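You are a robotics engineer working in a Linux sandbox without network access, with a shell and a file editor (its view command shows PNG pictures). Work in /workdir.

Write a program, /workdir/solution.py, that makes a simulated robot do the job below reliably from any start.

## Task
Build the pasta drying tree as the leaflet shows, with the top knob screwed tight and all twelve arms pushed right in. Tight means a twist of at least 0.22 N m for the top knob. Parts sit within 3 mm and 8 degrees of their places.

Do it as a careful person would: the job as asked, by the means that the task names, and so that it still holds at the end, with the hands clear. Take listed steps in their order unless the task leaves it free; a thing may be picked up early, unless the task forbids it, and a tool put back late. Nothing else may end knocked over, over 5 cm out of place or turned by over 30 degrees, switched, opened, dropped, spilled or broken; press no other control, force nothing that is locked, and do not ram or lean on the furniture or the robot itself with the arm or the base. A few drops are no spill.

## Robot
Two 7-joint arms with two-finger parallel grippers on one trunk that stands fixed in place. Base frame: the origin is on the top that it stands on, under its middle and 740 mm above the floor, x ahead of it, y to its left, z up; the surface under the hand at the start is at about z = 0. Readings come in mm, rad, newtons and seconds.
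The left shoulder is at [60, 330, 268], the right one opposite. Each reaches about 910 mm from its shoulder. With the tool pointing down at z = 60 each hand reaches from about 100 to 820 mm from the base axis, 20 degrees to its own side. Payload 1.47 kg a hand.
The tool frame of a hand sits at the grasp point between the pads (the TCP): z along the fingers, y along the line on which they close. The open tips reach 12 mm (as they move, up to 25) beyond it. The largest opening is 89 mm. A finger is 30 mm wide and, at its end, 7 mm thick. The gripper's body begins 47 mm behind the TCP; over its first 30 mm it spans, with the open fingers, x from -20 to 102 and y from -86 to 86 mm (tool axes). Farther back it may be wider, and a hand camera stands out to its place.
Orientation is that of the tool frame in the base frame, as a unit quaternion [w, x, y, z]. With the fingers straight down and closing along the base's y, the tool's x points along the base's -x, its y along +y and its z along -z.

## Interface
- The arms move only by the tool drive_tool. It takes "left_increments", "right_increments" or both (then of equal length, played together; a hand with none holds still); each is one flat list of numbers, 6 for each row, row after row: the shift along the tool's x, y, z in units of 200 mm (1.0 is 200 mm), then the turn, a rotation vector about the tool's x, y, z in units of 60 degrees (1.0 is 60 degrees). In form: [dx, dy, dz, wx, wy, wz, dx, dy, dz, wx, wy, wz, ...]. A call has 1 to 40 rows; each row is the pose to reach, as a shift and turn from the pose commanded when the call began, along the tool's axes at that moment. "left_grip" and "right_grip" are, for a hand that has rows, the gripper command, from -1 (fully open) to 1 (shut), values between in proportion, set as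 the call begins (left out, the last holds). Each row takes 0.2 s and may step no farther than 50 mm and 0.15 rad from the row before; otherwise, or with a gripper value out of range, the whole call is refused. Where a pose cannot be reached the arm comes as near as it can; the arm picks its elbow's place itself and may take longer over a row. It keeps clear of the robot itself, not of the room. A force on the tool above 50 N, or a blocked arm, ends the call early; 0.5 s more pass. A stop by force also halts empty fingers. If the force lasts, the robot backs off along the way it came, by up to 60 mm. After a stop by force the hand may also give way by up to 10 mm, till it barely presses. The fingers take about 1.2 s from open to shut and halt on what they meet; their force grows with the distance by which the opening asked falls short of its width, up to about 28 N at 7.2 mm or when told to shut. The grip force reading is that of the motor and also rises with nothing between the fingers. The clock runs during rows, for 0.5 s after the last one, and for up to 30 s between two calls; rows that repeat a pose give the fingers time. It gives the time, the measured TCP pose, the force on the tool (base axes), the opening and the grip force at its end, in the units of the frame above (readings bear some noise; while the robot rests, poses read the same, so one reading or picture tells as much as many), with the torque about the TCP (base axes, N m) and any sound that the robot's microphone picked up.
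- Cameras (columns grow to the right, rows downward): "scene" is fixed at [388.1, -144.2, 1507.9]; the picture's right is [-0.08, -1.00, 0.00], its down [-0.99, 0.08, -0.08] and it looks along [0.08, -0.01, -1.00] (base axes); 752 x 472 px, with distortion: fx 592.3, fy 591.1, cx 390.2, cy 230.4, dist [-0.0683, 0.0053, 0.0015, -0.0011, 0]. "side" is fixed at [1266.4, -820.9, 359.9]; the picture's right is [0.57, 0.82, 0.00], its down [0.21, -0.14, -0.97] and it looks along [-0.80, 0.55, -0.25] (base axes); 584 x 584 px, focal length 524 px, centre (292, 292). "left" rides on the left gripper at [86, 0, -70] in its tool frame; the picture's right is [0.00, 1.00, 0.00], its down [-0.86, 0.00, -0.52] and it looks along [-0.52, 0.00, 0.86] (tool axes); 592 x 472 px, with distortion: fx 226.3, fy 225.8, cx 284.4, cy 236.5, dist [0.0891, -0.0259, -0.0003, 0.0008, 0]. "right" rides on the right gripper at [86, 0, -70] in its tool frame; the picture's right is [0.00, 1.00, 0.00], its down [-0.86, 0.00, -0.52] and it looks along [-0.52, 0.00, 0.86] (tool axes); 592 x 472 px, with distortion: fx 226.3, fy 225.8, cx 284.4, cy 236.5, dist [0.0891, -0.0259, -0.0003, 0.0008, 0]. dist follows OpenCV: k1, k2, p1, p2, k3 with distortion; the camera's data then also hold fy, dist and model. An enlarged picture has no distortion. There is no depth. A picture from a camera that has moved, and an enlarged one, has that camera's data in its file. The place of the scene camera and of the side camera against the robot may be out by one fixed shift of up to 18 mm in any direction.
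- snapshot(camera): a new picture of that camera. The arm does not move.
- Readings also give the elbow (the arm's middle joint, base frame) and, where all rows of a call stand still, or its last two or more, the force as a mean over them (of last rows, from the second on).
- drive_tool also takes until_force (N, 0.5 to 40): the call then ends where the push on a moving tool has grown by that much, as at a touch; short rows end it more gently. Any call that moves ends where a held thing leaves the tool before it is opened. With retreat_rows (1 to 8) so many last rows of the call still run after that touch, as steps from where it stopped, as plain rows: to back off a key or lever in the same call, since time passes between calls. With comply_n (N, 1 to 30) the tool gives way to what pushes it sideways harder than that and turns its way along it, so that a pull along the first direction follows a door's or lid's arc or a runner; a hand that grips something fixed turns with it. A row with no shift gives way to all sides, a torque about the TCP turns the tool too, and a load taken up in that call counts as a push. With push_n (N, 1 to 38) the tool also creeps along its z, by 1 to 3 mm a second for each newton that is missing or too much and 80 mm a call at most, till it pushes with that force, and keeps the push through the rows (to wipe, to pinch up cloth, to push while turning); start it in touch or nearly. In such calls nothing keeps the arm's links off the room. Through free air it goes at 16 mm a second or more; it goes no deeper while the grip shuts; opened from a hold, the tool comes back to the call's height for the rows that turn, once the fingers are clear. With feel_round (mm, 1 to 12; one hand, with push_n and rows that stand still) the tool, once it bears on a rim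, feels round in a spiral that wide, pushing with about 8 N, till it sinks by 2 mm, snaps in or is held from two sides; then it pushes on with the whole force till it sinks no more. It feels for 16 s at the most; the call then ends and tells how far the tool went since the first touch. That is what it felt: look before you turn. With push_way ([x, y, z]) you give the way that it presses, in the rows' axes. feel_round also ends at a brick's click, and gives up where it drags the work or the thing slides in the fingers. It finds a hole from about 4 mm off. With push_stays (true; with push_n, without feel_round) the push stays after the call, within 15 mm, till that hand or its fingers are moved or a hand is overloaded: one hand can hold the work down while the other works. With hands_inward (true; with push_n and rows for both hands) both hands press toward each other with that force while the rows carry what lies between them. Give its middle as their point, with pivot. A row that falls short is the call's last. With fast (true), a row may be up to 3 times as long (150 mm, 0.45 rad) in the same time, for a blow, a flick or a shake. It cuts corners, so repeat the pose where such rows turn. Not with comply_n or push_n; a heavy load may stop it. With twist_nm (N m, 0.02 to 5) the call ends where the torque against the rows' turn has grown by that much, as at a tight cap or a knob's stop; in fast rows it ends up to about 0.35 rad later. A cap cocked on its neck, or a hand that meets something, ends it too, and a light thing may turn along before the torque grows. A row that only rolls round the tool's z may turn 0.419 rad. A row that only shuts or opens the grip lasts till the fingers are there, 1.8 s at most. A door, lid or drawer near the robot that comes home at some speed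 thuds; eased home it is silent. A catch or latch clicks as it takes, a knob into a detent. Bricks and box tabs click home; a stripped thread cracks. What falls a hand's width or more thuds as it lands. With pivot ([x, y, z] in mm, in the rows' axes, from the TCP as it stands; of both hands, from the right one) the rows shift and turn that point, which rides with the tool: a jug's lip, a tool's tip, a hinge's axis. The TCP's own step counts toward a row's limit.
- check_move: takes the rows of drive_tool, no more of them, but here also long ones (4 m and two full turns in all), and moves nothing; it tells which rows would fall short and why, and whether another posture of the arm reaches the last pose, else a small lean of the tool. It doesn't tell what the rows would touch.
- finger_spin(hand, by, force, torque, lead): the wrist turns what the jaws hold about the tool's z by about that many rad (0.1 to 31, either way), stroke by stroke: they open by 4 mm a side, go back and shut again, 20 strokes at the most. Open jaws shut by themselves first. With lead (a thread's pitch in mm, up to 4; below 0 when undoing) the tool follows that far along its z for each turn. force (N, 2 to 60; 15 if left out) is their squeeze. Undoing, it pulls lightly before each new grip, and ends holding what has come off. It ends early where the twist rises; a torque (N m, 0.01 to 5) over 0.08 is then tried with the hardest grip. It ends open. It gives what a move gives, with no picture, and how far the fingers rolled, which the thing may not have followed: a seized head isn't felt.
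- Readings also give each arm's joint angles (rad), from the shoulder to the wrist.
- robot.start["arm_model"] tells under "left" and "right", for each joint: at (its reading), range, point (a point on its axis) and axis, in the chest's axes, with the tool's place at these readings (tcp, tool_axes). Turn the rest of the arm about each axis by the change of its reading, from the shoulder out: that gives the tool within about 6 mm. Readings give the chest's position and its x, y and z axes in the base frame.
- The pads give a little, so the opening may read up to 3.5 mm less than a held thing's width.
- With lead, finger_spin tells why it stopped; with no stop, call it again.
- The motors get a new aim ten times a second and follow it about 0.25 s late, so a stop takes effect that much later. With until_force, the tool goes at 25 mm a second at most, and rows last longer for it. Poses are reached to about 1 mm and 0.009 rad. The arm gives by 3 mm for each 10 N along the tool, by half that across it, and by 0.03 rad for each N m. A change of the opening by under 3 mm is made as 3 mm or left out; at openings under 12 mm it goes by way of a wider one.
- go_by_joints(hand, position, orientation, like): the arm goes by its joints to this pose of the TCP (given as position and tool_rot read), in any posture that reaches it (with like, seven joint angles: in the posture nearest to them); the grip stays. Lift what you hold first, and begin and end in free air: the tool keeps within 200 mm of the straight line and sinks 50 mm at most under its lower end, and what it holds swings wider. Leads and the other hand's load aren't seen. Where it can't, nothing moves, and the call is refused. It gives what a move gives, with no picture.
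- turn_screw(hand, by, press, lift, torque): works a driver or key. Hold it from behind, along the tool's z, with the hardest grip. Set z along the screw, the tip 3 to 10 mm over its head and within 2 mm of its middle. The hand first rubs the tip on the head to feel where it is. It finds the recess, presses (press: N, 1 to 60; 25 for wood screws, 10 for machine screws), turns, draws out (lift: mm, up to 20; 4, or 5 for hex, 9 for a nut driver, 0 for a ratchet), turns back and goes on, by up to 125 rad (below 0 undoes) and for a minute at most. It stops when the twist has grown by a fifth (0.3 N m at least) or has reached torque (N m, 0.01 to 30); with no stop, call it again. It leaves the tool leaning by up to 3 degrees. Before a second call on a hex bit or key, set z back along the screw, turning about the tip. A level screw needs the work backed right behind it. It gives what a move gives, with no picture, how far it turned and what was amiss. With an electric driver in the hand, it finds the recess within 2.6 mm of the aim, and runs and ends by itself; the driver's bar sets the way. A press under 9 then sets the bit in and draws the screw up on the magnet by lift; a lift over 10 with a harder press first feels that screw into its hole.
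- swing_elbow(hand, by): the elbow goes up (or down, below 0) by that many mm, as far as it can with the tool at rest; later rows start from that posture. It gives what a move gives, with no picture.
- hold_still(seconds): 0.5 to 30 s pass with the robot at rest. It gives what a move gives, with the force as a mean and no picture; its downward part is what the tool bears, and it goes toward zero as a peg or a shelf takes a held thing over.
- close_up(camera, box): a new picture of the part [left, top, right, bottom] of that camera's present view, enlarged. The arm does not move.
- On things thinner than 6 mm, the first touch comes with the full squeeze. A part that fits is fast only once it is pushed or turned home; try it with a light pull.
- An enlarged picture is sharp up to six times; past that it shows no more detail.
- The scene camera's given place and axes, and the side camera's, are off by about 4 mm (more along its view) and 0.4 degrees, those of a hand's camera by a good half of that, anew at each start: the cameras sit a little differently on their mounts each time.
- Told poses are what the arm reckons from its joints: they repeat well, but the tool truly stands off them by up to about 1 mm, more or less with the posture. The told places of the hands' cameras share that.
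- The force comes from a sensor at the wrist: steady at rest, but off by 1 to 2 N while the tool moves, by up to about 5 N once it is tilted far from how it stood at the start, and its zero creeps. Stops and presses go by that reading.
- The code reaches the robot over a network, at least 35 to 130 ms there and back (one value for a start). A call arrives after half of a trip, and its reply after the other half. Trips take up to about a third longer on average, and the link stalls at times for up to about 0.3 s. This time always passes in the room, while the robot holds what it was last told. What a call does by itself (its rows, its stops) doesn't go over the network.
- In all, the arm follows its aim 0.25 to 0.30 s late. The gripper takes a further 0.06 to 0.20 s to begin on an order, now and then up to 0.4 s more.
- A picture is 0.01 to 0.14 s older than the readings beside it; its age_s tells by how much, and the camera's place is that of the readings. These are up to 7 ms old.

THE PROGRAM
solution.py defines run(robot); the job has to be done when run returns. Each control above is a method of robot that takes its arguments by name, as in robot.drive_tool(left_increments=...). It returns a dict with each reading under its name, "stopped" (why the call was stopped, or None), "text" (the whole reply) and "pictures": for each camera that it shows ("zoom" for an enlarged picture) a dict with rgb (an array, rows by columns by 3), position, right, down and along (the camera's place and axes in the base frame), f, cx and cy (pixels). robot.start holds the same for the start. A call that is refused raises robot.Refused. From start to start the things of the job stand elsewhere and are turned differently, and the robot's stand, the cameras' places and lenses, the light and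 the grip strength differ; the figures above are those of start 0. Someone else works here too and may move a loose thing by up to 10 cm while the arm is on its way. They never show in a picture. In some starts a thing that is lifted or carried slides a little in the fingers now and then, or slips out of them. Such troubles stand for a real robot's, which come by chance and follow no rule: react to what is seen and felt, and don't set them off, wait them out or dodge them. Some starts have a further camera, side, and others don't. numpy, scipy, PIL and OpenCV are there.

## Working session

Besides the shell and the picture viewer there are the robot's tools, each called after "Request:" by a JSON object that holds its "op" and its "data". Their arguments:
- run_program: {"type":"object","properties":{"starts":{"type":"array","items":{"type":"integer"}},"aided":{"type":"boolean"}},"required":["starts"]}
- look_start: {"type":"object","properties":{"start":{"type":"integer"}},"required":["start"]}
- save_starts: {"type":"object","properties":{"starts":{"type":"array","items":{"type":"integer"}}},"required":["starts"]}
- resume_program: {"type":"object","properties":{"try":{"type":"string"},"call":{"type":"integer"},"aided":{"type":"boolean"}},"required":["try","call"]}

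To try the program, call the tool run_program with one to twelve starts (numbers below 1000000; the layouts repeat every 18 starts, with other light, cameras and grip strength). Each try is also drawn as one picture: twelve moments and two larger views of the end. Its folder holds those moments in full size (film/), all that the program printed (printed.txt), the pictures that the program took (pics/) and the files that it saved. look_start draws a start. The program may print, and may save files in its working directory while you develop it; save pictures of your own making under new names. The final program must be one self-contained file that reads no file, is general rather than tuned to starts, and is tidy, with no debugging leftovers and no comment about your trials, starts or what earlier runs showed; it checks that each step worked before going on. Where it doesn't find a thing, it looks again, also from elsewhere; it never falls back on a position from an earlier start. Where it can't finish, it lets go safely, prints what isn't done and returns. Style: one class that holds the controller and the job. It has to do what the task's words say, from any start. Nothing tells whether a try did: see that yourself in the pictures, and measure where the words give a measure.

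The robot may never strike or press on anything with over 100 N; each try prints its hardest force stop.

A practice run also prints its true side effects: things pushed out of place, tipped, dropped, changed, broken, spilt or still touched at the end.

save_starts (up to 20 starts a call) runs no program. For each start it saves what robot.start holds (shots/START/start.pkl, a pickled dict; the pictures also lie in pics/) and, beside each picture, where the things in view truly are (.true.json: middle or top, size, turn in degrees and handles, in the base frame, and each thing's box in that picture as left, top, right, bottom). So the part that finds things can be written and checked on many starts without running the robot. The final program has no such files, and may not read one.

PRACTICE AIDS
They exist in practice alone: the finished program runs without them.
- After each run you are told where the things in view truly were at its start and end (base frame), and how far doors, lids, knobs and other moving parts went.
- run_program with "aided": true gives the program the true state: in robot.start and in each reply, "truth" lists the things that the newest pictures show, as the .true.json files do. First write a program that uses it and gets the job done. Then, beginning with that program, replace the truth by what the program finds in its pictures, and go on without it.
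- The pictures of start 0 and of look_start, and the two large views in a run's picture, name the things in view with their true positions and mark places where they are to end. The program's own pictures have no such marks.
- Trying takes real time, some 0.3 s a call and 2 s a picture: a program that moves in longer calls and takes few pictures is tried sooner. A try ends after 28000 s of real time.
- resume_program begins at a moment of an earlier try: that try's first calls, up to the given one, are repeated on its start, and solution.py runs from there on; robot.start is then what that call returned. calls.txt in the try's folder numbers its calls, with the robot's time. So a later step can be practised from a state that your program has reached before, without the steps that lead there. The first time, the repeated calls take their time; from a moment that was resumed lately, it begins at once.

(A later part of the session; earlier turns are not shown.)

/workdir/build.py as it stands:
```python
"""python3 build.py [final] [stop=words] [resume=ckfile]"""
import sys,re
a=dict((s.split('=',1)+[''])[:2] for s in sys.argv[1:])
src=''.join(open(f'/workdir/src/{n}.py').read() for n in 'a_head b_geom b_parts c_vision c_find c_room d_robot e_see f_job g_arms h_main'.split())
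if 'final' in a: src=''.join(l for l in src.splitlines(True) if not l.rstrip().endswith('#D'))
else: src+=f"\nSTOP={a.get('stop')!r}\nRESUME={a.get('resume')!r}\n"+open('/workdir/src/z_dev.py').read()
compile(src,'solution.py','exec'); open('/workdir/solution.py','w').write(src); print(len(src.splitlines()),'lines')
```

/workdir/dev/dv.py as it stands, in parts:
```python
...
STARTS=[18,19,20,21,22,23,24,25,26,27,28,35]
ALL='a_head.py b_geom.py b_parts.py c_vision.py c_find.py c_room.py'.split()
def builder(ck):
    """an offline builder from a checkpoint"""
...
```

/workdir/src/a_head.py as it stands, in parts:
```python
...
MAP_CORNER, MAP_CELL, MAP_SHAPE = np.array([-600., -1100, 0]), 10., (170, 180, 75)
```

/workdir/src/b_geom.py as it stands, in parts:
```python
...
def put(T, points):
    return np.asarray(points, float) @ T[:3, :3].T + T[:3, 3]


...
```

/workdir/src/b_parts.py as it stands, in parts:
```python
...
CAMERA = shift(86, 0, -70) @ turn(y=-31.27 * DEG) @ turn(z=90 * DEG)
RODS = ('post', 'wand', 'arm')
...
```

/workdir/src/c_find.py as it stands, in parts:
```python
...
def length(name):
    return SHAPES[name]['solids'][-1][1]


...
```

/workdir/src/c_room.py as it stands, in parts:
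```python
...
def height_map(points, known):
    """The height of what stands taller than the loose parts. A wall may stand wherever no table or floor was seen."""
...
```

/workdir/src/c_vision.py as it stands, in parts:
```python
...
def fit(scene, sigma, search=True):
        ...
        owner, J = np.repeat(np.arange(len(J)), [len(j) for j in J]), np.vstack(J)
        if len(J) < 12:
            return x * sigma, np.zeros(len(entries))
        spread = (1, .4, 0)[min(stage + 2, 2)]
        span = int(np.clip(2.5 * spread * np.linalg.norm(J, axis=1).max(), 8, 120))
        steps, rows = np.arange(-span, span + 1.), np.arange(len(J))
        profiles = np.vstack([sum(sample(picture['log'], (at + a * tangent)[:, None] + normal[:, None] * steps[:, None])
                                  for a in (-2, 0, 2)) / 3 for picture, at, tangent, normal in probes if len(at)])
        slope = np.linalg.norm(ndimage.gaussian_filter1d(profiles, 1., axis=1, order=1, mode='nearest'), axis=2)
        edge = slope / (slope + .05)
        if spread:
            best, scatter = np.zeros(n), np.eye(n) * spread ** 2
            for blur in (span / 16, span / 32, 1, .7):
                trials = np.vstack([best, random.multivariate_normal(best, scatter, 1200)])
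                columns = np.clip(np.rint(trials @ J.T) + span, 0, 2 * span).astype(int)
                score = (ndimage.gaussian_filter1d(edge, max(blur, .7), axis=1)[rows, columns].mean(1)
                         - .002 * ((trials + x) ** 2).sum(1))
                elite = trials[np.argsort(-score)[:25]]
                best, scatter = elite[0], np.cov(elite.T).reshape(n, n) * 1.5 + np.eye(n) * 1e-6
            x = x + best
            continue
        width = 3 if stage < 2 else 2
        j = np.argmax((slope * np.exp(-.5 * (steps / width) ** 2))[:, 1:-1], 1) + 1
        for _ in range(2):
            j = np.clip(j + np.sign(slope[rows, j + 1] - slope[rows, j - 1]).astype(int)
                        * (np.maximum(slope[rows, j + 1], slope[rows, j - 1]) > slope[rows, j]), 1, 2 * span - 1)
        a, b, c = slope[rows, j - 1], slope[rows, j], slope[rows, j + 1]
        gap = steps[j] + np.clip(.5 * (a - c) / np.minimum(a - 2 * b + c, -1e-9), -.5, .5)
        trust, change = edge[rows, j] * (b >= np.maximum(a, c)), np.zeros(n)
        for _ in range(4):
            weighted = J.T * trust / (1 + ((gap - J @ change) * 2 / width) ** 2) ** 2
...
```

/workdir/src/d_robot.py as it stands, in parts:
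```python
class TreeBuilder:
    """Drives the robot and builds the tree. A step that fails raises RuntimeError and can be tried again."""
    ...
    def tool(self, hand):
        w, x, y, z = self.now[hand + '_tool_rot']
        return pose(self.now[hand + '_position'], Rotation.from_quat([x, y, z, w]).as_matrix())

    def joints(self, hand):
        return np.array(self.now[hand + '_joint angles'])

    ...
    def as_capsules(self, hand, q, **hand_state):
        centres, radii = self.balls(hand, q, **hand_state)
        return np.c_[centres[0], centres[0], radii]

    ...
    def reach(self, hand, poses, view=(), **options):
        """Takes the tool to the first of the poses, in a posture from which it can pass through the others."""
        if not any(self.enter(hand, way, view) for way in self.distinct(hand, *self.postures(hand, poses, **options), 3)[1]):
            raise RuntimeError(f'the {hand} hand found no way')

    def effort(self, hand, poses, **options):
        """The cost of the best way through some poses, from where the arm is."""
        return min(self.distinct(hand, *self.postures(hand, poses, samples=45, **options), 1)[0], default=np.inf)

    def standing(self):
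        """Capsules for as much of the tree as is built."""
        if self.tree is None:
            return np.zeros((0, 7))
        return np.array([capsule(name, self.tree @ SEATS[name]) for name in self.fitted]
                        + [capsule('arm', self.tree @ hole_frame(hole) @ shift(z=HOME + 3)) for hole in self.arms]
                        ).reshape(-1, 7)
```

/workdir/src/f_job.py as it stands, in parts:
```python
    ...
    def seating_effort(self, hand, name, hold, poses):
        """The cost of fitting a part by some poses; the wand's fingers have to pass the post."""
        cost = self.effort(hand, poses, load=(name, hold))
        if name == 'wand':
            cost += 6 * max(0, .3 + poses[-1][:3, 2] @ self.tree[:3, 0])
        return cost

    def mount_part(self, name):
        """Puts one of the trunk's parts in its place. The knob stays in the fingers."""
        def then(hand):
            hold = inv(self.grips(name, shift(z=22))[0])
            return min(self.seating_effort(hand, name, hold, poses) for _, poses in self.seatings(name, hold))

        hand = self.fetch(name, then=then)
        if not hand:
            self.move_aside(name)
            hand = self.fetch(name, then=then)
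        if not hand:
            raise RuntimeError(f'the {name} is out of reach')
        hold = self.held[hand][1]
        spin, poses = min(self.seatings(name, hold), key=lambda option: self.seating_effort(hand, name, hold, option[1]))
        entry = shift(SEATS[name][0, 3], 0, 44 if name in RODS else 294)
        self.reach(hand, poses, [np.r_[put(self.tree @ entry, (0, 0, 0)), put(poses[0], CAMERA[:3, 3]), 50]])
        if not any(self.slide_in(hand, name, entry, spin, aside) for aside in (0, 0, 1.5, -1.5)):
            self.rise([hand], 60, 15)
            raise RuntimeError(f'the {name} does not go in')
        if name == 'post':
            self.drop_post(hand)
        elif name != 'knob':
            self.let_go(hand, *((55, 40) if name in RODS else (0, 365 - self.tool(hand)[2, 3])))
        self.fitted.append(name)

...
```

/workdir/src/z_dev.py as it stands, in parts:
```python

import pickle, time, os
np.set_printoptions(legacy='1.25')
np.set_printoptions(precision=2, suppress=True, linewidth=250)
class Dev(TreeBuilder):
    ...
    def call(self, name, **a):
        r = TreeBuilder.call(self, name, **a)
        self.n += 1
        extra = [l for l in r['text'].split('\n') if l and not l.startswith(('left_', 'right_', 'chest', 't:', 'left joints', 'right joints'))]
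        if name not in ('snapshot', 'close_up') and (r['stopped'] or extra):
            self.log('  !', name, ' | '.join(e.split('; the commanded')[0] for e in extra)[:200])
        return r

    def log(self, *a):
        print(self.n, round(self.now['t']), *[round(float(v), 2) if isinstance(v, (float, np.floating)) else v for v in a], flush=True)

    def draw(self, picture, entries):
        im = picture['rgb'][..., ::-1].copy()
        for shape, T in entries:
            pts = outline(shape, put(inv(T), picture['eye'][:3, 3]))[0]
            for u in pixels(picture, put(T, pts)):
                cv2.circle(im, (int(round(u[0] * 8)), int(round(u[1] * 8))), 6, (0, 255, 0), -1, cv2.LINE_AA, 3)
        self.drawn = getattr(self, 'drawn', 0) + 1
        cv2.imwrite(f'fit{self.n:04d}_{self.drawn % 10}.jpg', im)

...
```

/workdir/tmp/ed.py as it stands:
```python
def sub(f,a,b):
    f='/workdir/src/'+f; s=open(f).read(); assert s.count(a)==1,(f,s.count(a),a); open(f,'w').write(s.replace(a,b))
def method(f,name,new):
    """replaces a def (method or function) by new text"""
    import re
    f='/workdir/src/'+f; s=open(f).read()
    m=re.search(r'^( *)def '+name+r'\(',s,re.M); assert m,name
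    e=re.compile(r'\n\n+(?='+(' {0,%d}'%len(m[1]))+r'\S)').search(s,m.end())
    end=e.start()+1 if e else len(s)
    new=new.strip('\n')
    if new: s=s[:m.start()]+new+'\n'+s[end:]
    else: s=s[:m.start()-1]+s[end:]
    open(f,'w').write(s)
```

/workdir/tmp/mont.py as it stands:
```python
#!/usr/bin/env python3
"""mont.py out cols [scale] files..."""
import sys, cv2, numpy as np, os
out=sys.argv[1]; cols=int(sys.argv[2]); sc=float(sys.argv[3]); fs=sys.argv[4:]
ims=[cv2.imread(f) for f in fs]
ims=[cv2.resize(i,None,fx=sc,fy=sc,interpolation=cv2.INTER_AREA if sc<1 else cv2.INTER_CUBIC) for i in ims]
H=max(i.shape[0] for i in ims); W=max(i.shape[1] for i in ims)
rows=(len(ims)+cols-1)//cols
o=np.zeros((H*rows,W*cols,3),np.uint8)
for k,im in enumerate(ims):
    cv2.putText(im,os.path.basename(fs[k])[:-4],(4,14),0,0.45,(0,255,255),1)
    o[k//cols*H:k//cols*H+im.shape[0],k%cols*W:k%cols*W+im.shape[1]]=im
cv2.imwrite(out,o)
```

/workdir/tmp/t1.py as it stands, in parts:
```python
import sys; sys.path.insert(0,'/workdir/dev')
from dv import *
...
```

View /workdir/tmp/m.png

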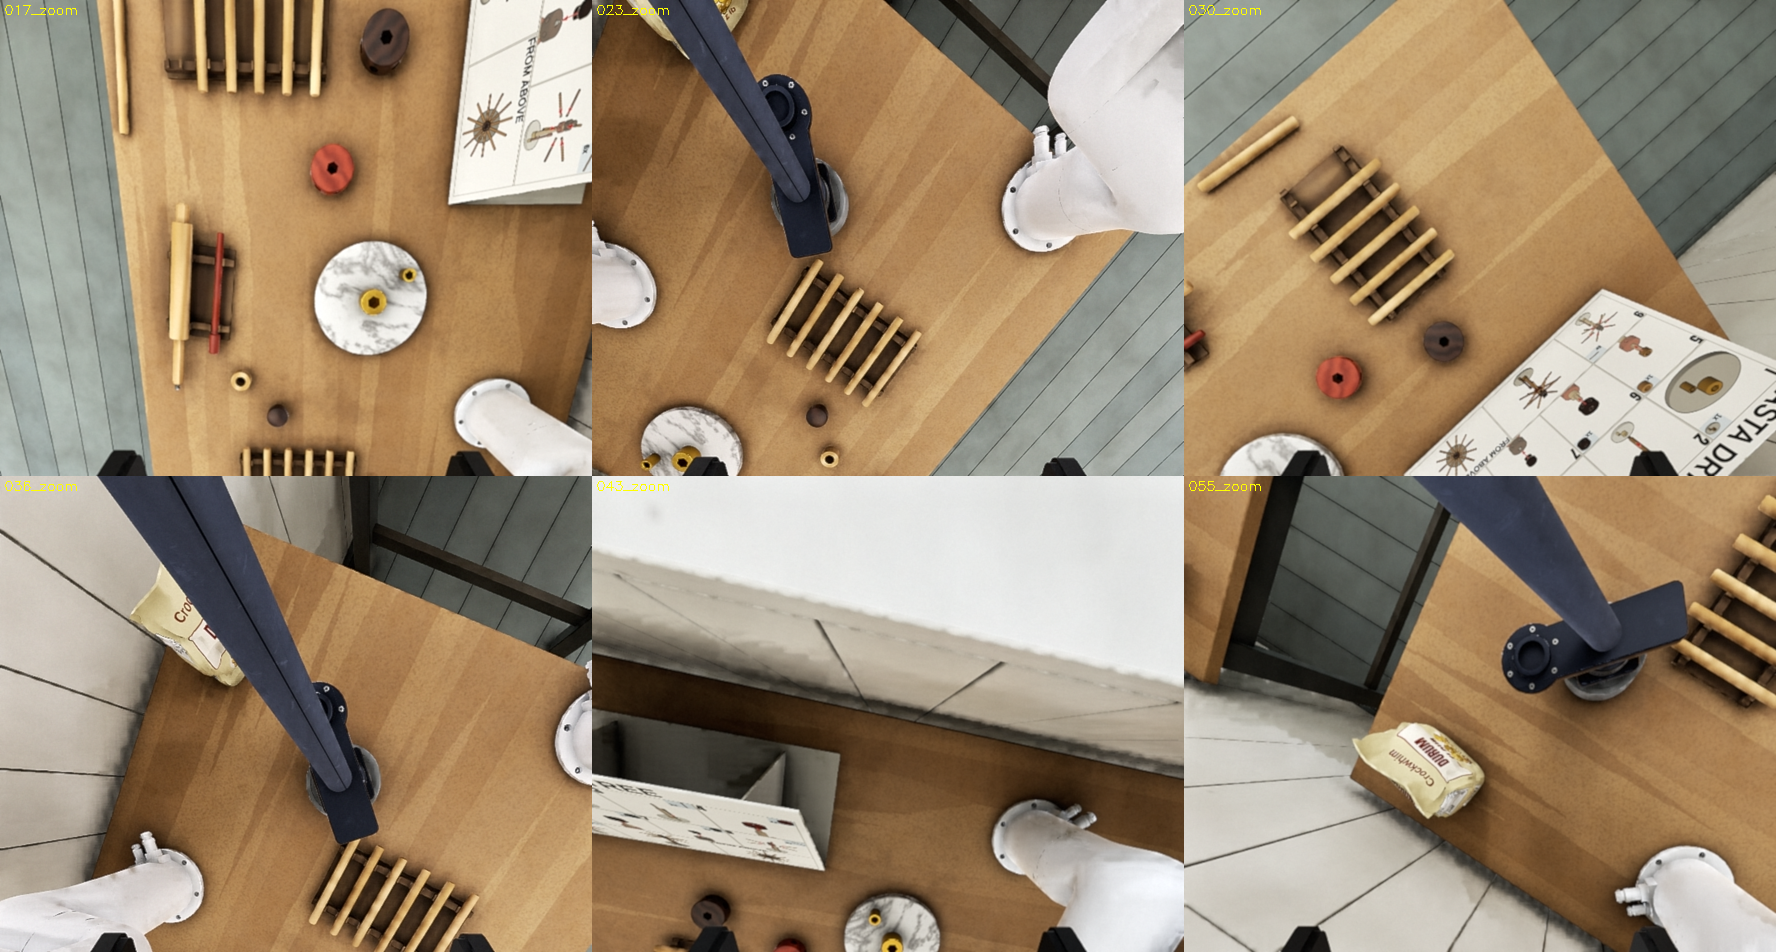

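```bash
cd /workdir; cat > tmp/e1.py <<'EOF'
import sys; sys.path.insert(0,'/workdir/tmp')
from ed import *
sub('c_vision.py',"""        slope = np.linalg.norm(ndimage.gaussian_filter1d(profiles, 1., axis=1, order=1, mode='nearest'), axis=2)
        edge = slope / (slope + .05)
""","""        contrast, slope = (np.linalg.norm(ndimage.gaussian_filter1d(p, 1., axis=1, order=1, mode='nearest'), axis=2)
                           for p in (profiles, np.exp(profiles)))
        edge = contrast / (contrast + .05)
""")
sub('c_vision.py',"np.argmax((slope * np.exp(","np.argmax((contrast * np.exp(")
sub('f_job.py',"""        cost = self.effort(hand, poses, load=(name, hold))
""","""        cost = self.effort(hand, poses, load=(name, hold), things=self.standing()[name not in RODS:])
""")
sub('f_job.py',"""        self.reach(hand, poses, [np.r_[put(self.tree @ entry, (0, 0, 0)), put(poses[0], CAMERA[:3, 3]), 50]])
""","""        self.reach(hand, poses, [np.r_[put(self.tree @ entry, (0, 0, 0)), put(poses[0], CAMERA[:3, 3]), 50]],
                   things=self.standing()[name not in RODS:])
""")
sub('z_dev.py',"""        print(self.n, round(self.now['t']), *[round(float(v), 2) if isinstance(v, (float, np.floating)) else v for v in a], flush=True)
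""","""        print(self.n, round(self.now['t']), *[round(float(v), 2) if isinstance(v, (float, np.floating)) else v for v in a], flush=True, file=LOG)

    def picture(self, hand, points=None):
        p = TreeBuilder.picture(self, hand, points)
        p['n'] = self.n
        if points is not None:
            pickle.dump(dict({k: v for k, v in p.items() if k != 'log'}, truth=self.truth, hand=hand, tool=self.tool(hand), held=self.held[hand],
                             tree=self.tree, fitted=list(self.fitted), arms=dict(self.arms), by=sys._getframe(1).f_code.co_name), open(f'pic{self.n:04d}.pkl', 'wb'))
        return p
""")
sub('z_dev.py',"        self.n += 1\n","        self.n += 1\n        self.truth = r.get('truth')\n")
sub('z_dev.py',"import pickle, time, os\n","import pickle, time, os, sys, builtins\nLOG = open('log.txt', 'w')\n\n\ndef print(*a, **k):\n    builtins.print(*a, **dict(k, file=LOG, flush=True))\n    if 'file' not in k:\n        builtins.print(*a)\n\n\n")
sub('z_dev.py',"""        self.drawn = getattr""","""        pickle.dump(entries, open(f'ent{self.n:04d}.pkl', 'wb'))
        self.drawn = getattr""")
EOF
python3 tmp/e1.py; sed -i 's/self.standing()\[name not in RODS:\]/self.standing()[int(name not in RODS):]/' src/f_job.py; python3 build.py stop='push in'
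```

```text
1795 lines
```

Request:
{"op": "run_program", "data": {"starts": [36,37,39,40,41,42,43,44,46], "aided": true}}

```text
start 36: the program ran to its end; ended at 1044 s after 767 calls; force stops 0; side effects: none; picture: runs/017_start36/film.png
truly, at the start (base frame, mm): marble foot middle [405.0, -214.0, 22.0], turned -43.0 degrees; beech post middle [556.0, -63.0, 30.0], turned 51.0 degrees; noodle wand middle [536.0, -115.0, 21.0], turned 51.0 degrees; beech spacer middle [133.0, -224.0, 10.0], turned 109.0 degrees; cherry hub middle [610.0, -290.0, 14.0], turned -73.0 degrees; drying arm middle [725.0, -387.0, 22.0], turned 160.0 degrees; drying arm middle [713.0, -421.0, 22.0], turned 160.0 degrees; drying arm middle [701.0, -456.0, 22.0], turned 160.0 degrees; drying arm middle [689.0, -490.0, 22.0], turned 160.0 degrees; drying arm middle [677.0, -523.0, 22.0], turned 160.0 degrees; drying arm middle [665.0, -557.0, 22.0], turned 160.0 degrees; walnut hub middle [511.0, -436.0, 14.0], turned -1.0 degrees; drying arm middle [394.0, 163.0, 6.0], turned -10.0 degrees; drying arm middle [328.0, 107.0, 22.0], turned 155.0 degrees; drying arm middle [312.0, 74.0, 22.0], turned 155.0 degrees; drying arm middle [297.0, 41.0, 22.0], turned 155.0 degrees
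truly, at the end (base frame, mm): marble foot middle [404.0, -211.0, 22.0], turned -45.0 degrees; beech post middle [404.0, -211.0, 157.0], turned -165.0 degrees; noodle wand middle [576.0, -321.0, 7.0], turned -170.0 degrees; beech spacer middle [404.0, -212.0, 247.0], turned 154.0 degrees; cherry hub middle [404.0, -211.0, 223.0], turned 15.0 degrees; drying arm middle [725.0, -387.0, 22.0], turned 160.0 degrees; drying arm middle [713.0, -421.0, 22.0], turned 160.0 degrees; drying arm middle [701.0, -456.0, 22.0], turned 160.0 degrees; drying arm middle [689.0, -490.0, 22.0], turned 160.0 degrees; drying arm middle [677.0, -523.0, 22.0], turned 160.0 degrees; drying arm middle [665.0, -557.0, 22.0], turned 160.0 degrees; walnut hub middle [404.0, -211.0, 271.0], turned 74.0 degrees; drying arm middle [394.0, 163.0, 6.0], turned -10.0 degrees; drying arm middle [328.0, 107.0, 22.0], turned 155.0 degrees; drying arm middle [312.0, 74.0, 22.0], turned 155.0 degrees; drying arm middle [297.0, 41.0, 22.0], turned 155.0 degrees
Could not fit the knob: the right hand found no way
Could not fit the knob: the right hand found no way
Could not fit the knob: the tree does not look as it should
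Could not fit the knob: the tree does not look as it should
Could not screw the knob tight: the knob is not in the right hand as it should be
Could not fit the knob: the right arm met something
Could not fit the knob: the knob is nowhere to be seen
Could not fit the knob: the knob is nowhere to be seen
Could not fit the knob: the knob is nowhere to be seen
Could not fit the knob: the knob is nowhere to be seen
Could not fit the knob: the knob is nowhere to be seen
Not done: fit the knob; screw the knob tight; push in 12 arms

start 37: the program ran to its end; ended at 554 s after 378 calls; force stops 0; side effects: none; picture: runs/017_start37/film.png
truly, at the start (base frame, mm): marble foot middle [229.0, -217.0, 22.0], turned -177.0 degrees; beech post middle [413.0, -304.0, 30.0], turned -4.0 degrees; noodle wand middle [359.0, -318.0, 21.0], turned -4.0 degrees; beech spacer middle [317.0, -45.0, 10.0], turned 163.0 degrees; cherry hub middle [122.0, -450.0, 14.0], turned -153.0 degrees; drying arm middle [465.0, -550.0, 22.0], turned 92.0 degrees; drying arm middle [429.0, -551.0, 22.0], turned 92.0 degrees; drying arm middle [392.0, -552.0, 22.0], turned 92.0 degrees; drying arm middle [356.0, -554.0, 22.0], turned 92.0 degrees; drying arm middle [320.0, -555.0, 22.0], turned 92.0 degrees; drying arm middle [283.0, -513.0, 22.0], turned 92.0 degrees; walnut hub middle [210.0, -658.0, 14.0], turned -162.0 degrees; drying arm middle [477.0, -22.0, 6.0], turned -94.0 degrees; drying arm middle [410.0, 65.0, 22.0], turned 90.0 degrees; drying arm middle [372.0, 65.0, 22.0], turned 90.0 degrees; drying arm middle [336.0, 65.0, 22.0], turned 90.0 degrees
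truly, at the end (base frame, mm): marble foot middle [300.0, -99.0, 22.0], turned -177.0 degrees; beech post middle [300.0, -99.0, 157.0], turned 122.0 degrees; noodle wand middle [245.0, -71.0, 108.0], turned -77.0 degrees; beech spacer middle [301.0, -99.0, 247.0], turned 134.0 degrees; cherry hub middle [301.0, -99.0, 223.0], turned 62.0 degrees; drying arm middle [465.0, -550.0, 22.0], turned 92.0 degrees; drying arm middle [429.0, -551.0, 22.0], turned 92.0 degrees; drying arm middle [392.0, -552.0, 22.0], turned 92.0 degrees; drying arm middle [356.0, -554.0, 22.0], turned 92.0 degrees; drying arm middle [320.0, -555.0, 22.0], turned 92.0 degrees; drying arm middle [283.0, -513.0, 22.0], turned 92.0 degrees; walnut hub middle [300.0, -99.0, 271.0], turned -58.0 degrees; drying arm middle [477.0, -22.0, 6.0], turned -94.0 degrees; drying arm middle [410.0, 65.0, 22.0], turned 90.0 degrees; drying arm middle [372.0, 65.0, 22.0], turned 90.0 degrees; drying arm middle [336.0, 65.0, 22.0], turned 90.0 degrees
Could not stand the foot: the foot is not where it was
Could not fit the wand: the wand does not go in
Could not fit the wand: the wand does not go in
Could not fit the knob: the knob is out of reach
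Could not fit the knob: the knob is out of reach
Could not fit the knob: the knob is out of reach
Could not fit the knob: the knob is out of reach
Could not fit the knob: the knob is out of reach
Could not fit the knob: the knob is out of reach
Could not fit the knob: the knob is out of reach
Not done: fit the knob; screw the knob tight; push in 12 arms

start 39: the program ran to its end; ended at 147 s after 95 calls; force stops 0; side effects: none; picture: runs/017_start39/film.png
truly, at the start (base frame, mm): marble foot middle [367.0, -272.0, 22.0], turned -1.0 degrees; beech post middle [550.0, -91.0, 30.0], turned 34.0 degrees; noodle wand middle [515.0, -135.0, 21.0], turned 34.0 degrees; beech spacer middle [125.0, -25.0, 10.0], turned -156.0 degrees; cherry hub middle [532.0, -390.0, 14.0], turned -140.0 degrees; drying arm middle [833.0, -288.0, 10.0], turned 145.0 degrees; drying arm middle [762.0, -297.0, 22.0], turned 123.0 degrees; drying arm middle [731.0, -317.0, 22.0], turned 123.0 degrees; drying arm middle [701.0, -337.0, 22.0], turned 123.0 degrees; drying arm middle [670.0, -356.0, 22.0], turned 123.0 degrees; drying arm middle [640.0, -376.0, 22.0], turned 123.0 degrees; walnut hub middle [619.0, -522.0, 14.0], turned 2.0 degrees; drying arm middle [406.0, 121.0, 22.0], turned 133.0 degrees; drying arm middle [380.0, 97.0, 22.0], turned 133.0 degrees; drying arm middle [352.0, 72.0, 22.0], turned 133.0 degrees; drying arm middle [326.0, 47.0, 22.0], turned 133.0 degrees
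truly, at the end (base frame, mm): marble foot middle [367.0, -272.0, 22.0], turned -1.0 degrees; beech post middle [367.0, -272.0, 157.0], turned -119.0 degrees; noodle wand middle [420.0, -304.0, 108.0], turned 113.0 degrees; beech spacer middle [125.0, -25.0, 10.0], turned -156.0 degrees; cherry hub middle [367.0, -272.0, 223.0], turned -179.0 degrees; drying arm middle [833.0, -288.0, 10.0], turned 145.0 degrees; drying arm middle [762.0, -297.0, 22.0], turned 123.0 degrees; drying arm middle [731.0, -317.0, 22.0], turned 123.0 degrees; drying arm middle [701.0, -337.0, 22.0], turned 123.0 degrees; drying arm middle [670.0, -356.0, 22.0], turned 123.0 degrees; drying arm middle [640.0, -376.0, 22.0], turned 123.0 degrees; walnut hub middle [619.0, -522.0, 14.0], turned 2.0 degrees; drying arm middle [406.0, 121.0, 22.0], turned 133.0 degrees; drying arm middle [380.0, 97.0, 22.0], turned 133.0 degrees; drying arm middle [352.0, 72.0, 22.0], turned 133.0 degrees; drying arm middle [326.0, 47.0, 22.0], turned 133.0 degrees
Could not fit the spacer: the spacer is out of reach
Could not fit the spacer: the spacer is out of reach
Could not fit the spacer: the spacer is out of reach
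Could not fit the spacer: the spacer is out of reach
Could not fit the spacer: the spacer is out of reach
Could not fit the spacer: the spacer is out of reach
Could not fit the spacer: the spacer is out of reach
Not done: fit the spacer; fit the walnut; fit the knob; screw the knob tight; push in 12 arms

start 40: the program ran to its end; ended at 556 s after 346 calls; force stops 0; side effects: none; picture: runs/017_start40/film.png
truly, at the start (base frame, mm): marble foot middle [348.0, -279.0, 22.0], turned 6.0 degrees; beech post middle [437.0, -50.0, 30.0], turned 51.0 degrees; noodle wand middle [417.0, -102.0, 21.0], turned 51.0 degrees; beech spacer middle [211.0, -90.0, 10.0], turned -163.0 degrees; cherry hub middle [500.0, -369.0, 14.0], turned -143.0 degrees; drying arm middle [713.0, -340.0, 22.0], turned 138.0 degrees; drying arm middle [689.0, -367.0, 22.0], turned 138.0 degrees; drying arm middle [665.0, -394.0, 22.0], turned 138.0 degrees; drying arm middle [641.0, -421.0, 22.0], turned 138.0 degrees; drying arm middle [617.0, -448.0, 22.0], turned 138.0 degrees; drying arm middle [593.0, -475.0, 22.0], turned 138.0 degrees; walnut hub middle [610.0, -211.0, 14.0], turned 118.0 degrees; drying arm middle [288.0, 123.0, 22.0], turned 115.0 degrees; drying arm middle [255.0, 108.0, 22.0], turned 115.0 degrees; drying arm middle [221.0, 93.0, 22.0], turned 115.0 degrees; drying arm middle [188.0, 78.0, 22.0], turned 115.0 degrees
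truly, at the end (base frame, mm): marble foot middle [350.0, -277.0, 22.0], turned 4.0 degrees; beech post middle [350.0, -277.0, 157.0], turned -118.0 degrees; noodle wand middle [405.0, -304.0, 108.0], turned 71.0 degrees; beech spacer middle [350.0, -277.0, 247.0], turned -102.0 degrees; cherry hub middle [350.0, -277.0, 223.0], turned -179.0 degrees; drying arm middle [713.0, -340.0, 22.0], turned 138.0 degrees; drying arm middle [689.0, -367.0, 22.0], turned 138.0 degrees; drying arm middle [665.0, -394.0, 22.0], turned 138.0 degrees; drying arm middle [641.0, -421.0, 22.0], turned 138.0 degrees; drying arm middle [617.0, -448.0, 22.0], turned 138.0 degrees; drying arm middle [593.0, -475.0, 22.0], turned 138.0 degrees; walnut hub middle [350.0, -277.0, 271.0], turned 61.0 degrees; drying arm middle [288.0, 123.0, 22.0], turned 115.0 degrees; drying arm middle [255.0, 108.0, 22.0], turned 115.0 degrees; drying arm middle [221.0, 93.0, 22.0], turned 115.0 degrees; drying arm middle [188.0, 78.0, 22.0], turned 115.0 degrees
Could not fit the wand: the tree does not look as it should
Could not fit the wand: the tree does not look as it should
Could not fit the wand: the tree does not look as it should
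Could not fit the wand: the tree does not look as it should
Could not fit the wand: the tree does not look as it should
Could not fit the wand: the tree does not look as it should

start 41: the program ran to its end; ended at 159 s after 112 calls; force stops 7, the hardest at 175 N; side effects: summer salt is still touched; picture: runs/017_start41/film.png
truly, at the start (base frame, mm): marble foot middle [337.0, -345.0, 22.0], turned -139.0 degrees; beech post middle [539.0, -73.0, 30.0], turned 45.0 degrees; noodle wand middle [514.0, -123.0, 21.0], turned 45.0 degrees; beech spacer middle [417.0, -237.0, 10.0], turned -53.0 degrees; cherry hub middle [551.0, -269.0, 14.0], turned 58.0 degrees; drying arm middle [785.0, -296.0, 22.0], turned 135.0 degrees; drying arm middle [760.0, -322.0, 22.0], turned 135.0 degrees; drying arm middle [734.0, -348.0, 22.0], turned 135.0 degrees; drying arm middle [708.0, -374.0, 22.0], turned 135.0 degrees; drying arm middle [683.0, -399.0, 22.0], turned 135.0 degrees; drying arm middle [657.0, -425.0, 22.0], turned 135.0 degrees; walnut hub middle [594.0, -567.0, 14.0], turned 34.0 degrees; drying arm middle [326.0, 202.0, 6.0], turned -23.0 degrees; drying arm middle [314.0, 123.0, 22.0], turned 135.0 degrees; drying arm middle [288.0, 97.0, 22.0], turned 135.0 degrees; drying arm middle [263.0, 72.0, 22.0], turned 135.0 degrees
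truly, at the end (base frame, mm): marble foot middle [340.0, -100.0, 22.0], turned -139.0 degrees; beech post middle [340.0, -100.0, 157.0], turned 101.0 degrees; noodle wand middle [513.0, -123.0, 21.0], turned 45.0 degrees; beech spacer middle [417.0, -237.0, 10.0], turned -53.0 degrees; cherry hub middle [551.0, -269.0, 14.0], turned 58.0 degrees; drying arm middle [785.0, -296.0, 22.0], turned 135.0 degrees; drying arm middle [760.0, -322.0, 22.0], turned 135.0 degrees; drying arm middle [734.0, -348.0, 22.0], turned 135.0 degrees; drying arm middle [708.0, -374.0, 22.0], turned 135.0 degrees; drying arm middle [683.0, -399.0, 22.0], turned 135.0 degrees; drying arm middle [657.0, -425.0, 22.0], turned 135.0 degrees; walnut hub middle [594.0, -567.0, 14.0], turned 34.0 degrees; drying arm middle [326.0, 202.0, 6.0], turned -23.0 degrees; drying arm middle [314.0, 123.0, 22.0], turned 135.0 degrees; drying arm middle [288.0, 97.0, 22.0], turned 135.0 degrees; drying arm middle [263.0, 72.0, 22.0], turned 135.0 degrees
Could not fit the wand: the left arm met something
Could not fit the wand: the left arm met something
Could not fit the wand: the left arm met something
Could not fit the wand: the left arm met something
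Could not fit the wand: the left arm met something
Could not fit the wand: the left arm met something
Could not fit the wand: the left arm met something
Not done: fit the wand; fit the cherry; fit the spacer; fit the walnut; fit the knob; screw the knob tight; push in 12 arms

start 42: the program ran to its end; ended at 145 s after 96 calls; force stops 0; side effects: pressed on summer walls with the arm or base; picture: runs/017_start42/film.png
truly, at the start (base frame, mm): marble foot middle [319.0, -293.0, 22.0], turned -122.0 degrees; beech post middle [522.0, -65.0, 30.0], turned 24.0 degrees; noodle wand middle [481.0, -103.0, 21.0], turned 24.0 degrees; beech spacer middle [388.0, 56.0, 10.0], turned -7.0 degrees; cherry hub middle [477.0, -378.0, 14.0], turned 38.0 degrees; drying arm middle [843.0, -300.0, 6.0], turned -58.0 degrees; drying arm middle [750.0, -297.0, 22.0], turned 142.0 degrees; drying arm middle [727.0, -326.0, 22.0], turned 142.0 degrees; drying arm middle [705.0, -354.0, 22.0], turned 142.0 degrees; drying arm middle [683.0, -382.0, 22.0], turned 142.0 degrees; drying arm middle [567.0, -380.0, 6.0], turned 136.0 degrees; walnut hub middle [617.0, -247.0, 14.0], turned 131.0 degrees; drying arm middle [275.0, 256.0, 6.0], turned -50.0 degrees; drying arm middle [297.0, 145.0, 22.0], turned 139.0 degrees; drying arm middle [273.0, 117.0, 22.0], turned 139.0 degrees; drying arm middle [249.0, 90.0, 22.0], turned 139.0 degrees
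truly, at the end (base frame, mm): marble foot middle [319.0, -293.0, 22.0], turned -122.0 degrees; beech post middle [319.0, -293.0, 157.0], turned 118.0 degrees; noodle wand middle [400.0, -119.0, 7.0], turned 46.0 degrees; beech spacer middle [388.0, 56.0, 10.0], turned -7.0 degrees; cherry hub middle [477.0, -378.0, 14.0], turned 38.0 degrees; drying arm middle [843.0, -300.0, 6.0], turned -58.0 degrees; drying arm middle [750.0, -297.0, 22.0], turned 142.0 degrees; drying arm middle [727.0, -326.0, 22.0], turned 142.0 degrees; drying arm middle [705.0, -354.0, 22.0], turned 142.0 degrees; drying arm middle [683.0, -382.0, 22.0], turned 142.0 degrees; drying arm middle [567.0, -380.0, 6.0], turned 136.0 degrees; walnut hub middle [617.0, -247.0, 14.0], turned 131.0 degrees; drying arm middle [275.0, 256.0, 6.0], turned -50.0 degrees; drying arm middle [297.0, 145.0, 22.0], turned 139.0 degrees; drying arm middle [273.0, 117.0, 22.0], turned 139.0 degrees; drying arm middle [249.0, 90.0, 22.0], turned 139.0 degrees
Could not fit the wand: the right arm met something
Could not fit the wand: the right arm met something
Could not fit the wand: the right arm met something
Could not fit the wand: the right arm met something
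Could not fit the wand: the right arm met something
Could not fit the wand: the right arm met something
Could not fit the wand: the right arm met something
Not done: fit the wand; fit the cherry; fit the spacer; fit the walnut; fit the knob; screw the knob tight; push in 12 arms

start 43: the program ran to its end; ended at 362 s after 268 calls; force stops 3, the hardest at 237 N; side effects: pt high is still touched; pt knob is still touched; picture: runs/017_start43/film.png
truly, at the start (base frame, mm): marble foot middle [330.0, -315.0, 22.0], turned -53.0 degrees; beech post middle [422.0, -102.0, 30.0], turned 35.0 degrees; noodle wand middle [389.0, -146.0, 21.0], turned 35.0 degrees; beech spacer middle [250.0, -83.0, 10.0], turned -44.0 degrees; cherry hub middle [430.0, -461.0, 14.0], turned 122.0 degrees; drying arm middle [705.0, -369.0, 22.0], turned 118.0 degrees; drying arm middle [674.0, -386.0, 22.0], turned 118.0 degrees; drying arm middle [641.0, -404.0, 22.0], turned 118.0 degrees; drying arm middle [609.0, -420.0, 22.0], turned 118.0 degrees; drying arm middle [577.0, -437.0, 22.0], turned 118.0 degrees; drying arm middle [545.0, -454.0, 22.0], turned 118.0 degrees; walnut hub middle [551.0, -280.0, 14.0], turned 179.0 degrees; drying arm middle [301.0, 127.0, 22.0], turned 124.0 degrees; drying arm middle [271.0, 107.0, 22.0], turned 124.0 degrees; drying arm middle [240.0, 87.0, 22.0], turned 124.0 degrees; drying arm middle [210.0, 67.0, 22.0], turned 124.0 degrees
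truly, at the end (base frame, mm): marble foot middle [330.0, -315.0, 22.0], turned -53.0 degrees; beech post middle [419.0, -421.0, 136.0], turned 108.0 degrees; noodle wand middle [340.0, -379.0, 108.0], turned 119.0 degrees; beech spacer middle [433.0, -430.0, 225.0], turned -175.0 degrees; cherry hub middle [430.0, -428.0, 202.0], turned 108.0 degrees; drying arm middle [705.0, -369.0, 22.0], turned 118.0 degrees; drying arm middle [674.0, -386.0, 22.0], turned 118.0 degrees; drying arm middle [641.0, -404.0, 22.0], turned 118.0 degrees; drying arm middle [609.0, -420.0, 22.0], turned 118.0 degrees; drying arm middle [577.0, -437.0, 22.0], turned 118.0 degrees; drying arm middle [545.0, -454.0, 22.0], turned 118.0 degrees; walnut hub middle [437.0, -433.0, 249.0], turned 169.0 degrees; drying arm middle [301.0, 127.0, 22.0], turned 124.0 degrees; drying arm middle [271.0, 107.0, 22.0], turned 124.0 degrees; drying arm middle [240.0, 87.0, 22.0], turned 124.0 degrees; drying arm middle [210.0, 67.0, 22.0], turned 124.0 degrees
Could not fit the cherry: the right hand did not get hold of the cherry
Could not fit the knob: the tree does not look as it should
Could not fit the knob: the tree does not look as it should
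Could not fit the knob: the tree does not look as it should
Could not fit the knob: the tree does not look as it should
Could not fit the knob: the tree does not look as it should
Could not fit the knob: the tree does not look as it should
Could not fit the knob: the tree does not look as it should
Could not clear the right hand: the right arm met something
Could not clear the right hand: the right arm met something
Could not clear the right hand: the right arm met something
Not done: fit the knob; screw the knob tight; push in 12 arms

start 44: the program ran to its end; ended at 348 s after 274 calls; force stops 0; side effects: none; picture: runs/017_start44/film.png
truly, at the start (base frame, mm): marble foot middle [392.0, -229.0, 22.0], turned -63.0 degrees; beech post middle [588.0, -121.0, 30.0], turned 43.0 degrees; noodle wand middle [561.0, -170.0, 21.0], turned 43.0 degrees; beech spacer middle [47.0, -62.0, 10.0], turned 146.0 degrees; cherry hub middle [597.0, -575.0, 14.0], turned -81.0 degrees; drying arm middle [803.0, -308.0, 6.0], turned -53.0 degrees; drying arm middle [715.0, -316.0, 22.0], turned 137.0 degrees; drying arm middle [690.0, -343.0, 22.0], turned 137.0 degrees; drying arm middle [665.0, -369.0, 22.0], turned 137.0 degrees; drying arm middle [641.0, -396.0, 22.0], turned 137.0 degrees; drying arm middle [616.0, -422.0, 22.0], turned 137.0 degrees; walnut hub middle [496.0, -499.0, 14.0], turned -101.0 degrees; drying arm middle [346.0, 164.0, 22.0], turned 137.0 degrees; drying arm middle [380.0, 43.0, 6.0], turned -131.0 degrees; drying arm middle [295.0, 111.0, 22.0], turned 137.0 degrees; drying arm middle [271.0, 85.0, 22.0], turned 137.0 degrees
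truly, at the end (base frame, mm): marble foot middle [392.0, -229.0, 22.0], turned -63.0 degrees; beech post middle [392.0, -229.0, 157.0], turned 115.0 degrees; noodle wand middle [431.0, -264.0, 24.0], turned 159.0 degrees; beech spacer middle [47.0, -62.0, 10.0], turned 146.0 degrees; cherry hub middle [392.0, -229.0, 223.0], turned -4.0 degrees; drying arm middle [803.0, -308.0, 6.0], turned -53.0 degrees; drying arm middle [715.0, -316.0, 22.0], turned 137.0 degrees; drying arm middle [690.0, -343.0, 22.0], turned 137.0 degrees; drying arm middle [665.0, -369.0, 22.0], turned 137.0 degrees; drying arm middle [641.0, -396.0, 22.0], turned 137.0 degrees; drying arm middle [616.0, -422.0, 22.0], turned 137.0 degrees; walnut hub middle [496.0, -499.0, 14.0], turned -101.0 degrees; drying arm middle [346.0, 164.0, 22.0], turned 137.0 degrees; drying arm middle [380.0, 43.0, 6.0], turned -131.0 degrees; drying arm middle [295.0, 111.0, 22.0], turned 137.0 degrees; drying arm middle [271.0, 85.0, 22.0], turned 137.0 degrees
Could not fit the wand: the wand does not go in
Could not fit the spacer: the spacer is out of reach
Could not fit the spacer: the spacer is out of reach
Could not fit the spacer: the spacer is out of reach
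Could not fit the spacer: the spacer is out of reach
Could not fit the spacer: the spacer is out of reach
Could not fit the spacer: the spacer is out of reach
Could not fit the spacer: the spacer is out of reach
Not done: fit the spacer; fit the walnut; fit the knob; screw the knob tight; push in 12 arms

start 46: the program ran to its end; ended at 447 s after 294 calls; force stops 3, the hardest at 62 N; side effects: pt high is still touched; pt knob is still touched; pt low does not stay where it was left; picture: runs/017_start46/film.png
truly, at the start (base frame, mm): marble foot middle [350.0, -289.0, 22.0], turned -84.0 degrees; beech post middle [506.0, -84.0, 30.0], turned 38.0 degrees; noodle wand middle [474.0, -131.0, 21.0], turned 38.0 degrees; beech spacer middle [334.0, -72.0, 10.0], turned -93.0 degrees; cherry hub middle [538.0, -467.0, 14.0], turned 168.0 degrees; drying arm middle [817.0, -323.0, 6.0], turned 133.0 degrees; drying arm middle [706.0, -316.0, 22.0], turned 130.0 degrees; drying arm middle [678.0, -340.0, 22.0], turned 130.0 degrees; drying arm middle [650.0, -363.0, 22.0], turned 130.0 degrees; drying arm middle [623.0, -386.0, 22.0], turned 130.0 degrees; drying arm middle [595.0, -409.0, 22.0], turned 130.0 degrees; walnut hub middle [503.0, -571.0, 14.0], turned 98.0 degrees; drying arm middle [250.0, 182.0, 22.0], turned 151.0 degrees; drying arm middle [232.0, 151.0, 22.0], turned 151.0 degrees; drying arm middle [214.0, 118.0, 22.0], turned 151.0 degrees; drying arm middle [197.0, 87.0, 22.0], turned 151.0 degrees
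truly, at the end (base frame, mm): marble foot middle [350.0, -289.0, 22.0], turned -84.0 degrees; beech post middle [469.0, -428.0, 134.0], turned 28.0 degrees; noodle wand middle [325.0, -346.0, 108.0], turned 118.0 degrees; beech spacer middle [491.0, -419.0, 221.0], turned 141.0 degrees; cherry hub middle [485.0, -421.0, 198.0], turned 89.0 degrees; drying arm middle [817.0, -323.0, 6.0], turned 133.0 degrees; drying arm middle [706.0, -316.0, 22.0], turned 130.0 degrees; drying arm middle [678.0, -340.0, 22.0], turned 130.0 degrees; drying arm middle [650.0, -363.0, 22.0], turned 130.0 degrees; drying arm middle [623.0, -386.0, 22.0], turned 130.0 degrees; drying arm middle [595.0, -409.0, 22.0], turned 130.0 degrees; walnut hub middle [497.0, -416.0, 244.0], turned 27.0 degrees; drying arm middle [250.0, 182.0, 22.0], turned 151.0 degrees; drying arm middle [232.0, 151.0, 22.0], turned 151.0 degrees; drying arm middle [214.0, 118.0, 22.0], turned 151.0 degrees; drying arm middle [197.0, 87.0, 22.0], turned 151.0 degrees
Could not fit the knob: the knob does not go in
Could not fit the knob: the tree does not look as it should
Could not fit the knob: the tree does not look as it should
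Could not fit the knob: the tree does not look as it should
Could not fit the knob: the tree does not look as it should
Could not fit the knob: the tree does not look as it should
Could not fit the knob: the tree does not look as it should
Could not clear the right hand: the right arm met something
Could not clear the right hand: the right arm met something
Could not clear the right hand: the right arm met something
Not done: fit the knob; screw the knob tight; push in 12 arms
```

```bash
cd /workdir; cat > tmp/lg.sh <<'EOF'
#!/bin/bash
# lg.sh run from to [width]
grep -v '^[0-9]* [0-9]*     -\?[0-9]* \[' /workdir/runs/$1/log.txt | cut -c1-${4:-170} | awk -v a="$2" -v b="$3" '$0~a{p=1} p{print} p&&$0~b&&n++>0{exit}'
EOF
chmod +x tmp/lg.sh; tmp/lg.sh 017_start41 'stand the foot' 'xxx' | head -32; echo; tmp/lg.sh 017_start42 'fit the wand' 'xxx' | head -12; python3 tmp/mont.py tmp/m.png 2 1 runs/017_start41/film/$(ls runs/017_start41/film | tail -1) runs/017_start42/film/$(ls runs/017_start42/film | tail -1); ls runs/017_start41/film
```

```text
50 64 == stand the foot cpu 28 real 126
50 64 site [ 335.48 -344.96    0.  ] inf 0.0 [inf inf inf inf inf inf inf 7.  3.3 2.1 inf inf inf inf inf]
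50 64 site [ 340. -140.    0.] 5.44 3.01 [inf inf inf inf 5.  inf 2.  0.9 1.  1.  1.1 2.4 2.6 inf inf]
50 64 site [ 340. -100.    0.] 4.55 3.11 [inf inf inf inf inf 1.7 1.1 0.6 0.9 0.9 0.8 1.4 4.  inf inf]
50 64 site [ 300. -100.    0.] 5.4 3.12 [inf 3.5 5.7 inf inf 4.6 2.3 1.3 1.1 0.7 1.2 inf 1.5 3.2 inf]
50 64 site [ 300. -140.    0.] 5.79 3.02 [inf inf inf inf inf inf inf 1.3 1.1 1.  1.3 2.8 2.1 4.6 inf]
50 64 site [ 400. -300.    0.] inf 3.7 [inf inf inf inf inf inf 1.  2.3 1.  2.8 inf inf inf inf inf]
50 64 site [ 400. -260.    0.] inf 3.77 [inf inf inf inf inf inf 1.1 0.8 0.7 1.6 5.6 inf inf inf inf]
50 64 site [ 380. -220.    0.] 9.6 3.83 [inf inf inf 3.6 inf inf 1.  0.4 0.9 1.1 2.5 5.8 inf inf inf]
50 64 fetch foot [('left', 4.8), ('right', 3.0)]
57 78 measure foot [ 337.36 -345.29   22.  ] [-168.99    0.  ] [0.9] False True
59 83   ! drive_tool stopped in row 13 (right hand): the force on the tool changed by as much as was asked
61 86 take right foot [-0.91 -0.22 -5.09] 34.6
65 97   ! drive_tool stopped in row 14 (right hand): the force on the tool changed by as much as was asked
68 100 measure foot [ 340.3  -100.23   22.  ] [-168.95    0.  ] [0.92] False True
68 100 == fit the post cpu 31 real 155
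68 100 fetch post [('left', 3.0), ('right', 1.8)]
73 105 measure post [539.08 -73.57  30.2 ] [134.93   0.  ] [0.81, 0.53] (0.86, 30.2, 1.2) True
76 112 take right post [ 0.36 -0.01 -0.09] 28.0
83 120   hold right post [ 0.12  0.19 -0.01] [-0.2  -0.   -1.58] [0.86] [ 0.56  0.26 -0.99] [-0.18 -0.36 -1.65] [0.87]
83 120   locate right [-0.37 -1.06 -0.58] [0.   0.   0.86] [0.78 0.87]
87 127   ! drive_tool stopped in row 16 (right hand): the force on the tool changed by as much as was asked
87 127 seat post -23.56 1.44 [ 0.  -0.6 -1.7]
92 133 post stands [-0.17 -1.28  0.77] [-0.04  0.2   0.05] [0.69]
92 133 == fit the wand cpu 32 real 181
92 133 fetch wand [('left', 6.5)]
96 139   ! go_by_joints stops so far: 1, the hardest at 175 N | stopped (left hand): the force on the tool passed its limit at 175 N (the readings are from after the stop
97 140   ! drive_tool stops so far: 1, the hardest at 175 N
Could not fit the wand: the left arm met something
97 140 == fit the wand cpu 32 real 187
97 140 fetch wand [('left', 5.7)]
98 141   ! go_by_joints stops so far: 2, the hardest at 175 N | stopped (left hand): the force on the tool passed its limit at 77 N (the readings are from after the stop)

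57 80 == fit the wand cpu 21 real 113
57 80 fetch wand [('left', inf), ('right', 11.2)]
62 86 measure wand [ 479.68 -102.98   20.5 ] [114.02   0.  ] [0.94, 0.85] (0.94, 20.1, 1.2) True
65 93 take right wand [ 0.25 -0.5  -0.31] 9.9
71 103   ! go_by_joints the right upper arm leant on something, up to 496 N | hardest press of base, trunk or arm so far: 493 N | stops so far: 1 | stopped (right hand): 
72 104   ! drive_tool the right upper arm leant on something, up to 84 N | hardest press of base, trunk or arm so far: 493 N | stops so far: 1
Could not fit the wand: the right arm met something
72 104 == fit the wand cpu 22 real 134
73 106   ! go_by_joints the right upper arm leant on something, up to 296 N | hardest press of base, trunk or arm so far: 493 N | stops so far: 2 | stopped (right hand): 
74 108   ! drive_tool the right upper arm leant on something, up to 9 N | hardest press of base, trunk or arm so far: 493 N | stops so far: 2
Could not fit the wand: the right arm met something
74 108 == fit the wand cpu 22 real 137
00_0s.png
01_12s.png
02_28s.png
03_45s.png
04_57s.png
05_71s.png
06_88s.png
07_100s.png
08_112s.png
09_127s.png
10_143s.png
11_159s.png
```

```bash
cd /workdir; cat > tmp/room.py <<'EOF'
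import sys; sys.path.insert(0,'/workdir/dev')
from dv import *
import matplotlib; matplotlib.use('Agg'); import matplotlib.pyplot as plt
EOF
python3 -c "import matplotlib" 2>&1; cat > tmp/room.py <<'EOF'
"""room.py out ck... : top views of cloud heights, height map, table and arms"""
import sys; sys.path.insert(0,'/workdir/dev')
from dv import *
ims=[]
for ck in sys.argv[2:]:
    b,G=builder(ck); H=G.height_map(b.cloud,b.known); S=3
    im=np.zeros(H.shape+(3,),np.uint8)+40; im[b.table]=(60,90,110); im[b.bare&b.table]=(70,130,160)
    col=cv2.applyColorMap(np.uint8(np.clip(H/700,0,1)*255),cv2.COLORMAP_JET); im[H>0]=col[H>0]; im[H>1000]=(90,0,90)
    im=cv2.resize(im,None,fx=S,fy=S,interpolation=cv2.INTER_NEAREST)
    def px(p): return (int((p[1]-G.MAP_CORNER[1]+5)/10*S),int((p[0]-G.MAP_CORNER[0]+5)/10*S))
    for p in b.cloud[(b.cloud[:,2]>65)&(b.cloud[:,2]<700)][::8]:
        u=px(p)
        if 0<=u[1]<im.shape[0] and 0<=u[0]<im.shape[1]: im[u[1],u[0]]=255
    for h in G.HANDS:
        for c in b.as_capsules(h,b.joints(h)): cv2.circle(im,px(c[3:]),int(c[6]/10*S),(0,255,0),1)
    for n,T,c in b.loose: cv2.line(im,px(T[:3,3]),px(G.put(T,G.UP*G.length(n))),(0,0,255),4)
    ims.append(im[::-1,::-1])
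cv2.imwrite(sys.argv[1],np.hstack(ims))
EOF
python3 tmp/room.py tmp/r.png runs/017_start41/ck0097.pkl runs/017_start42/ck0072.pkl; python3 tmp/mont.py tmp/m.png 2 1 runs/017_start41/film/10_143s.png runs/017_start42/film/08*.png tmp/r.png; python3 - <<'EOF'
import cv2,glob,numpy as np
a=[cv2.imread(f) for f in ['/workdir/runs/017_start41/film/10_143s.png',glob.glob('/workdir/runs/017_start42/film/08*')[0]]]
r=cv2.imread('/workdir/tmp/r.png'); t=np.hstack(a); t=cv2.resize(t,None,fx=1500/t.shape[1],fy=1500/t.shape[1]); r=cv2.resize(r,None,fx=1500/r.shape[1],fy=1500/r.shape[1])
cv2.imwrite('/workdir/tmp/m.png',np.vstack([t,r]))
EOF
```

```text
Traceback (most recent call last):
  File "<string>", line 1, in <module>
    import matplotlib
ModuleNotFoundError: No module named 'matplotlib'
```

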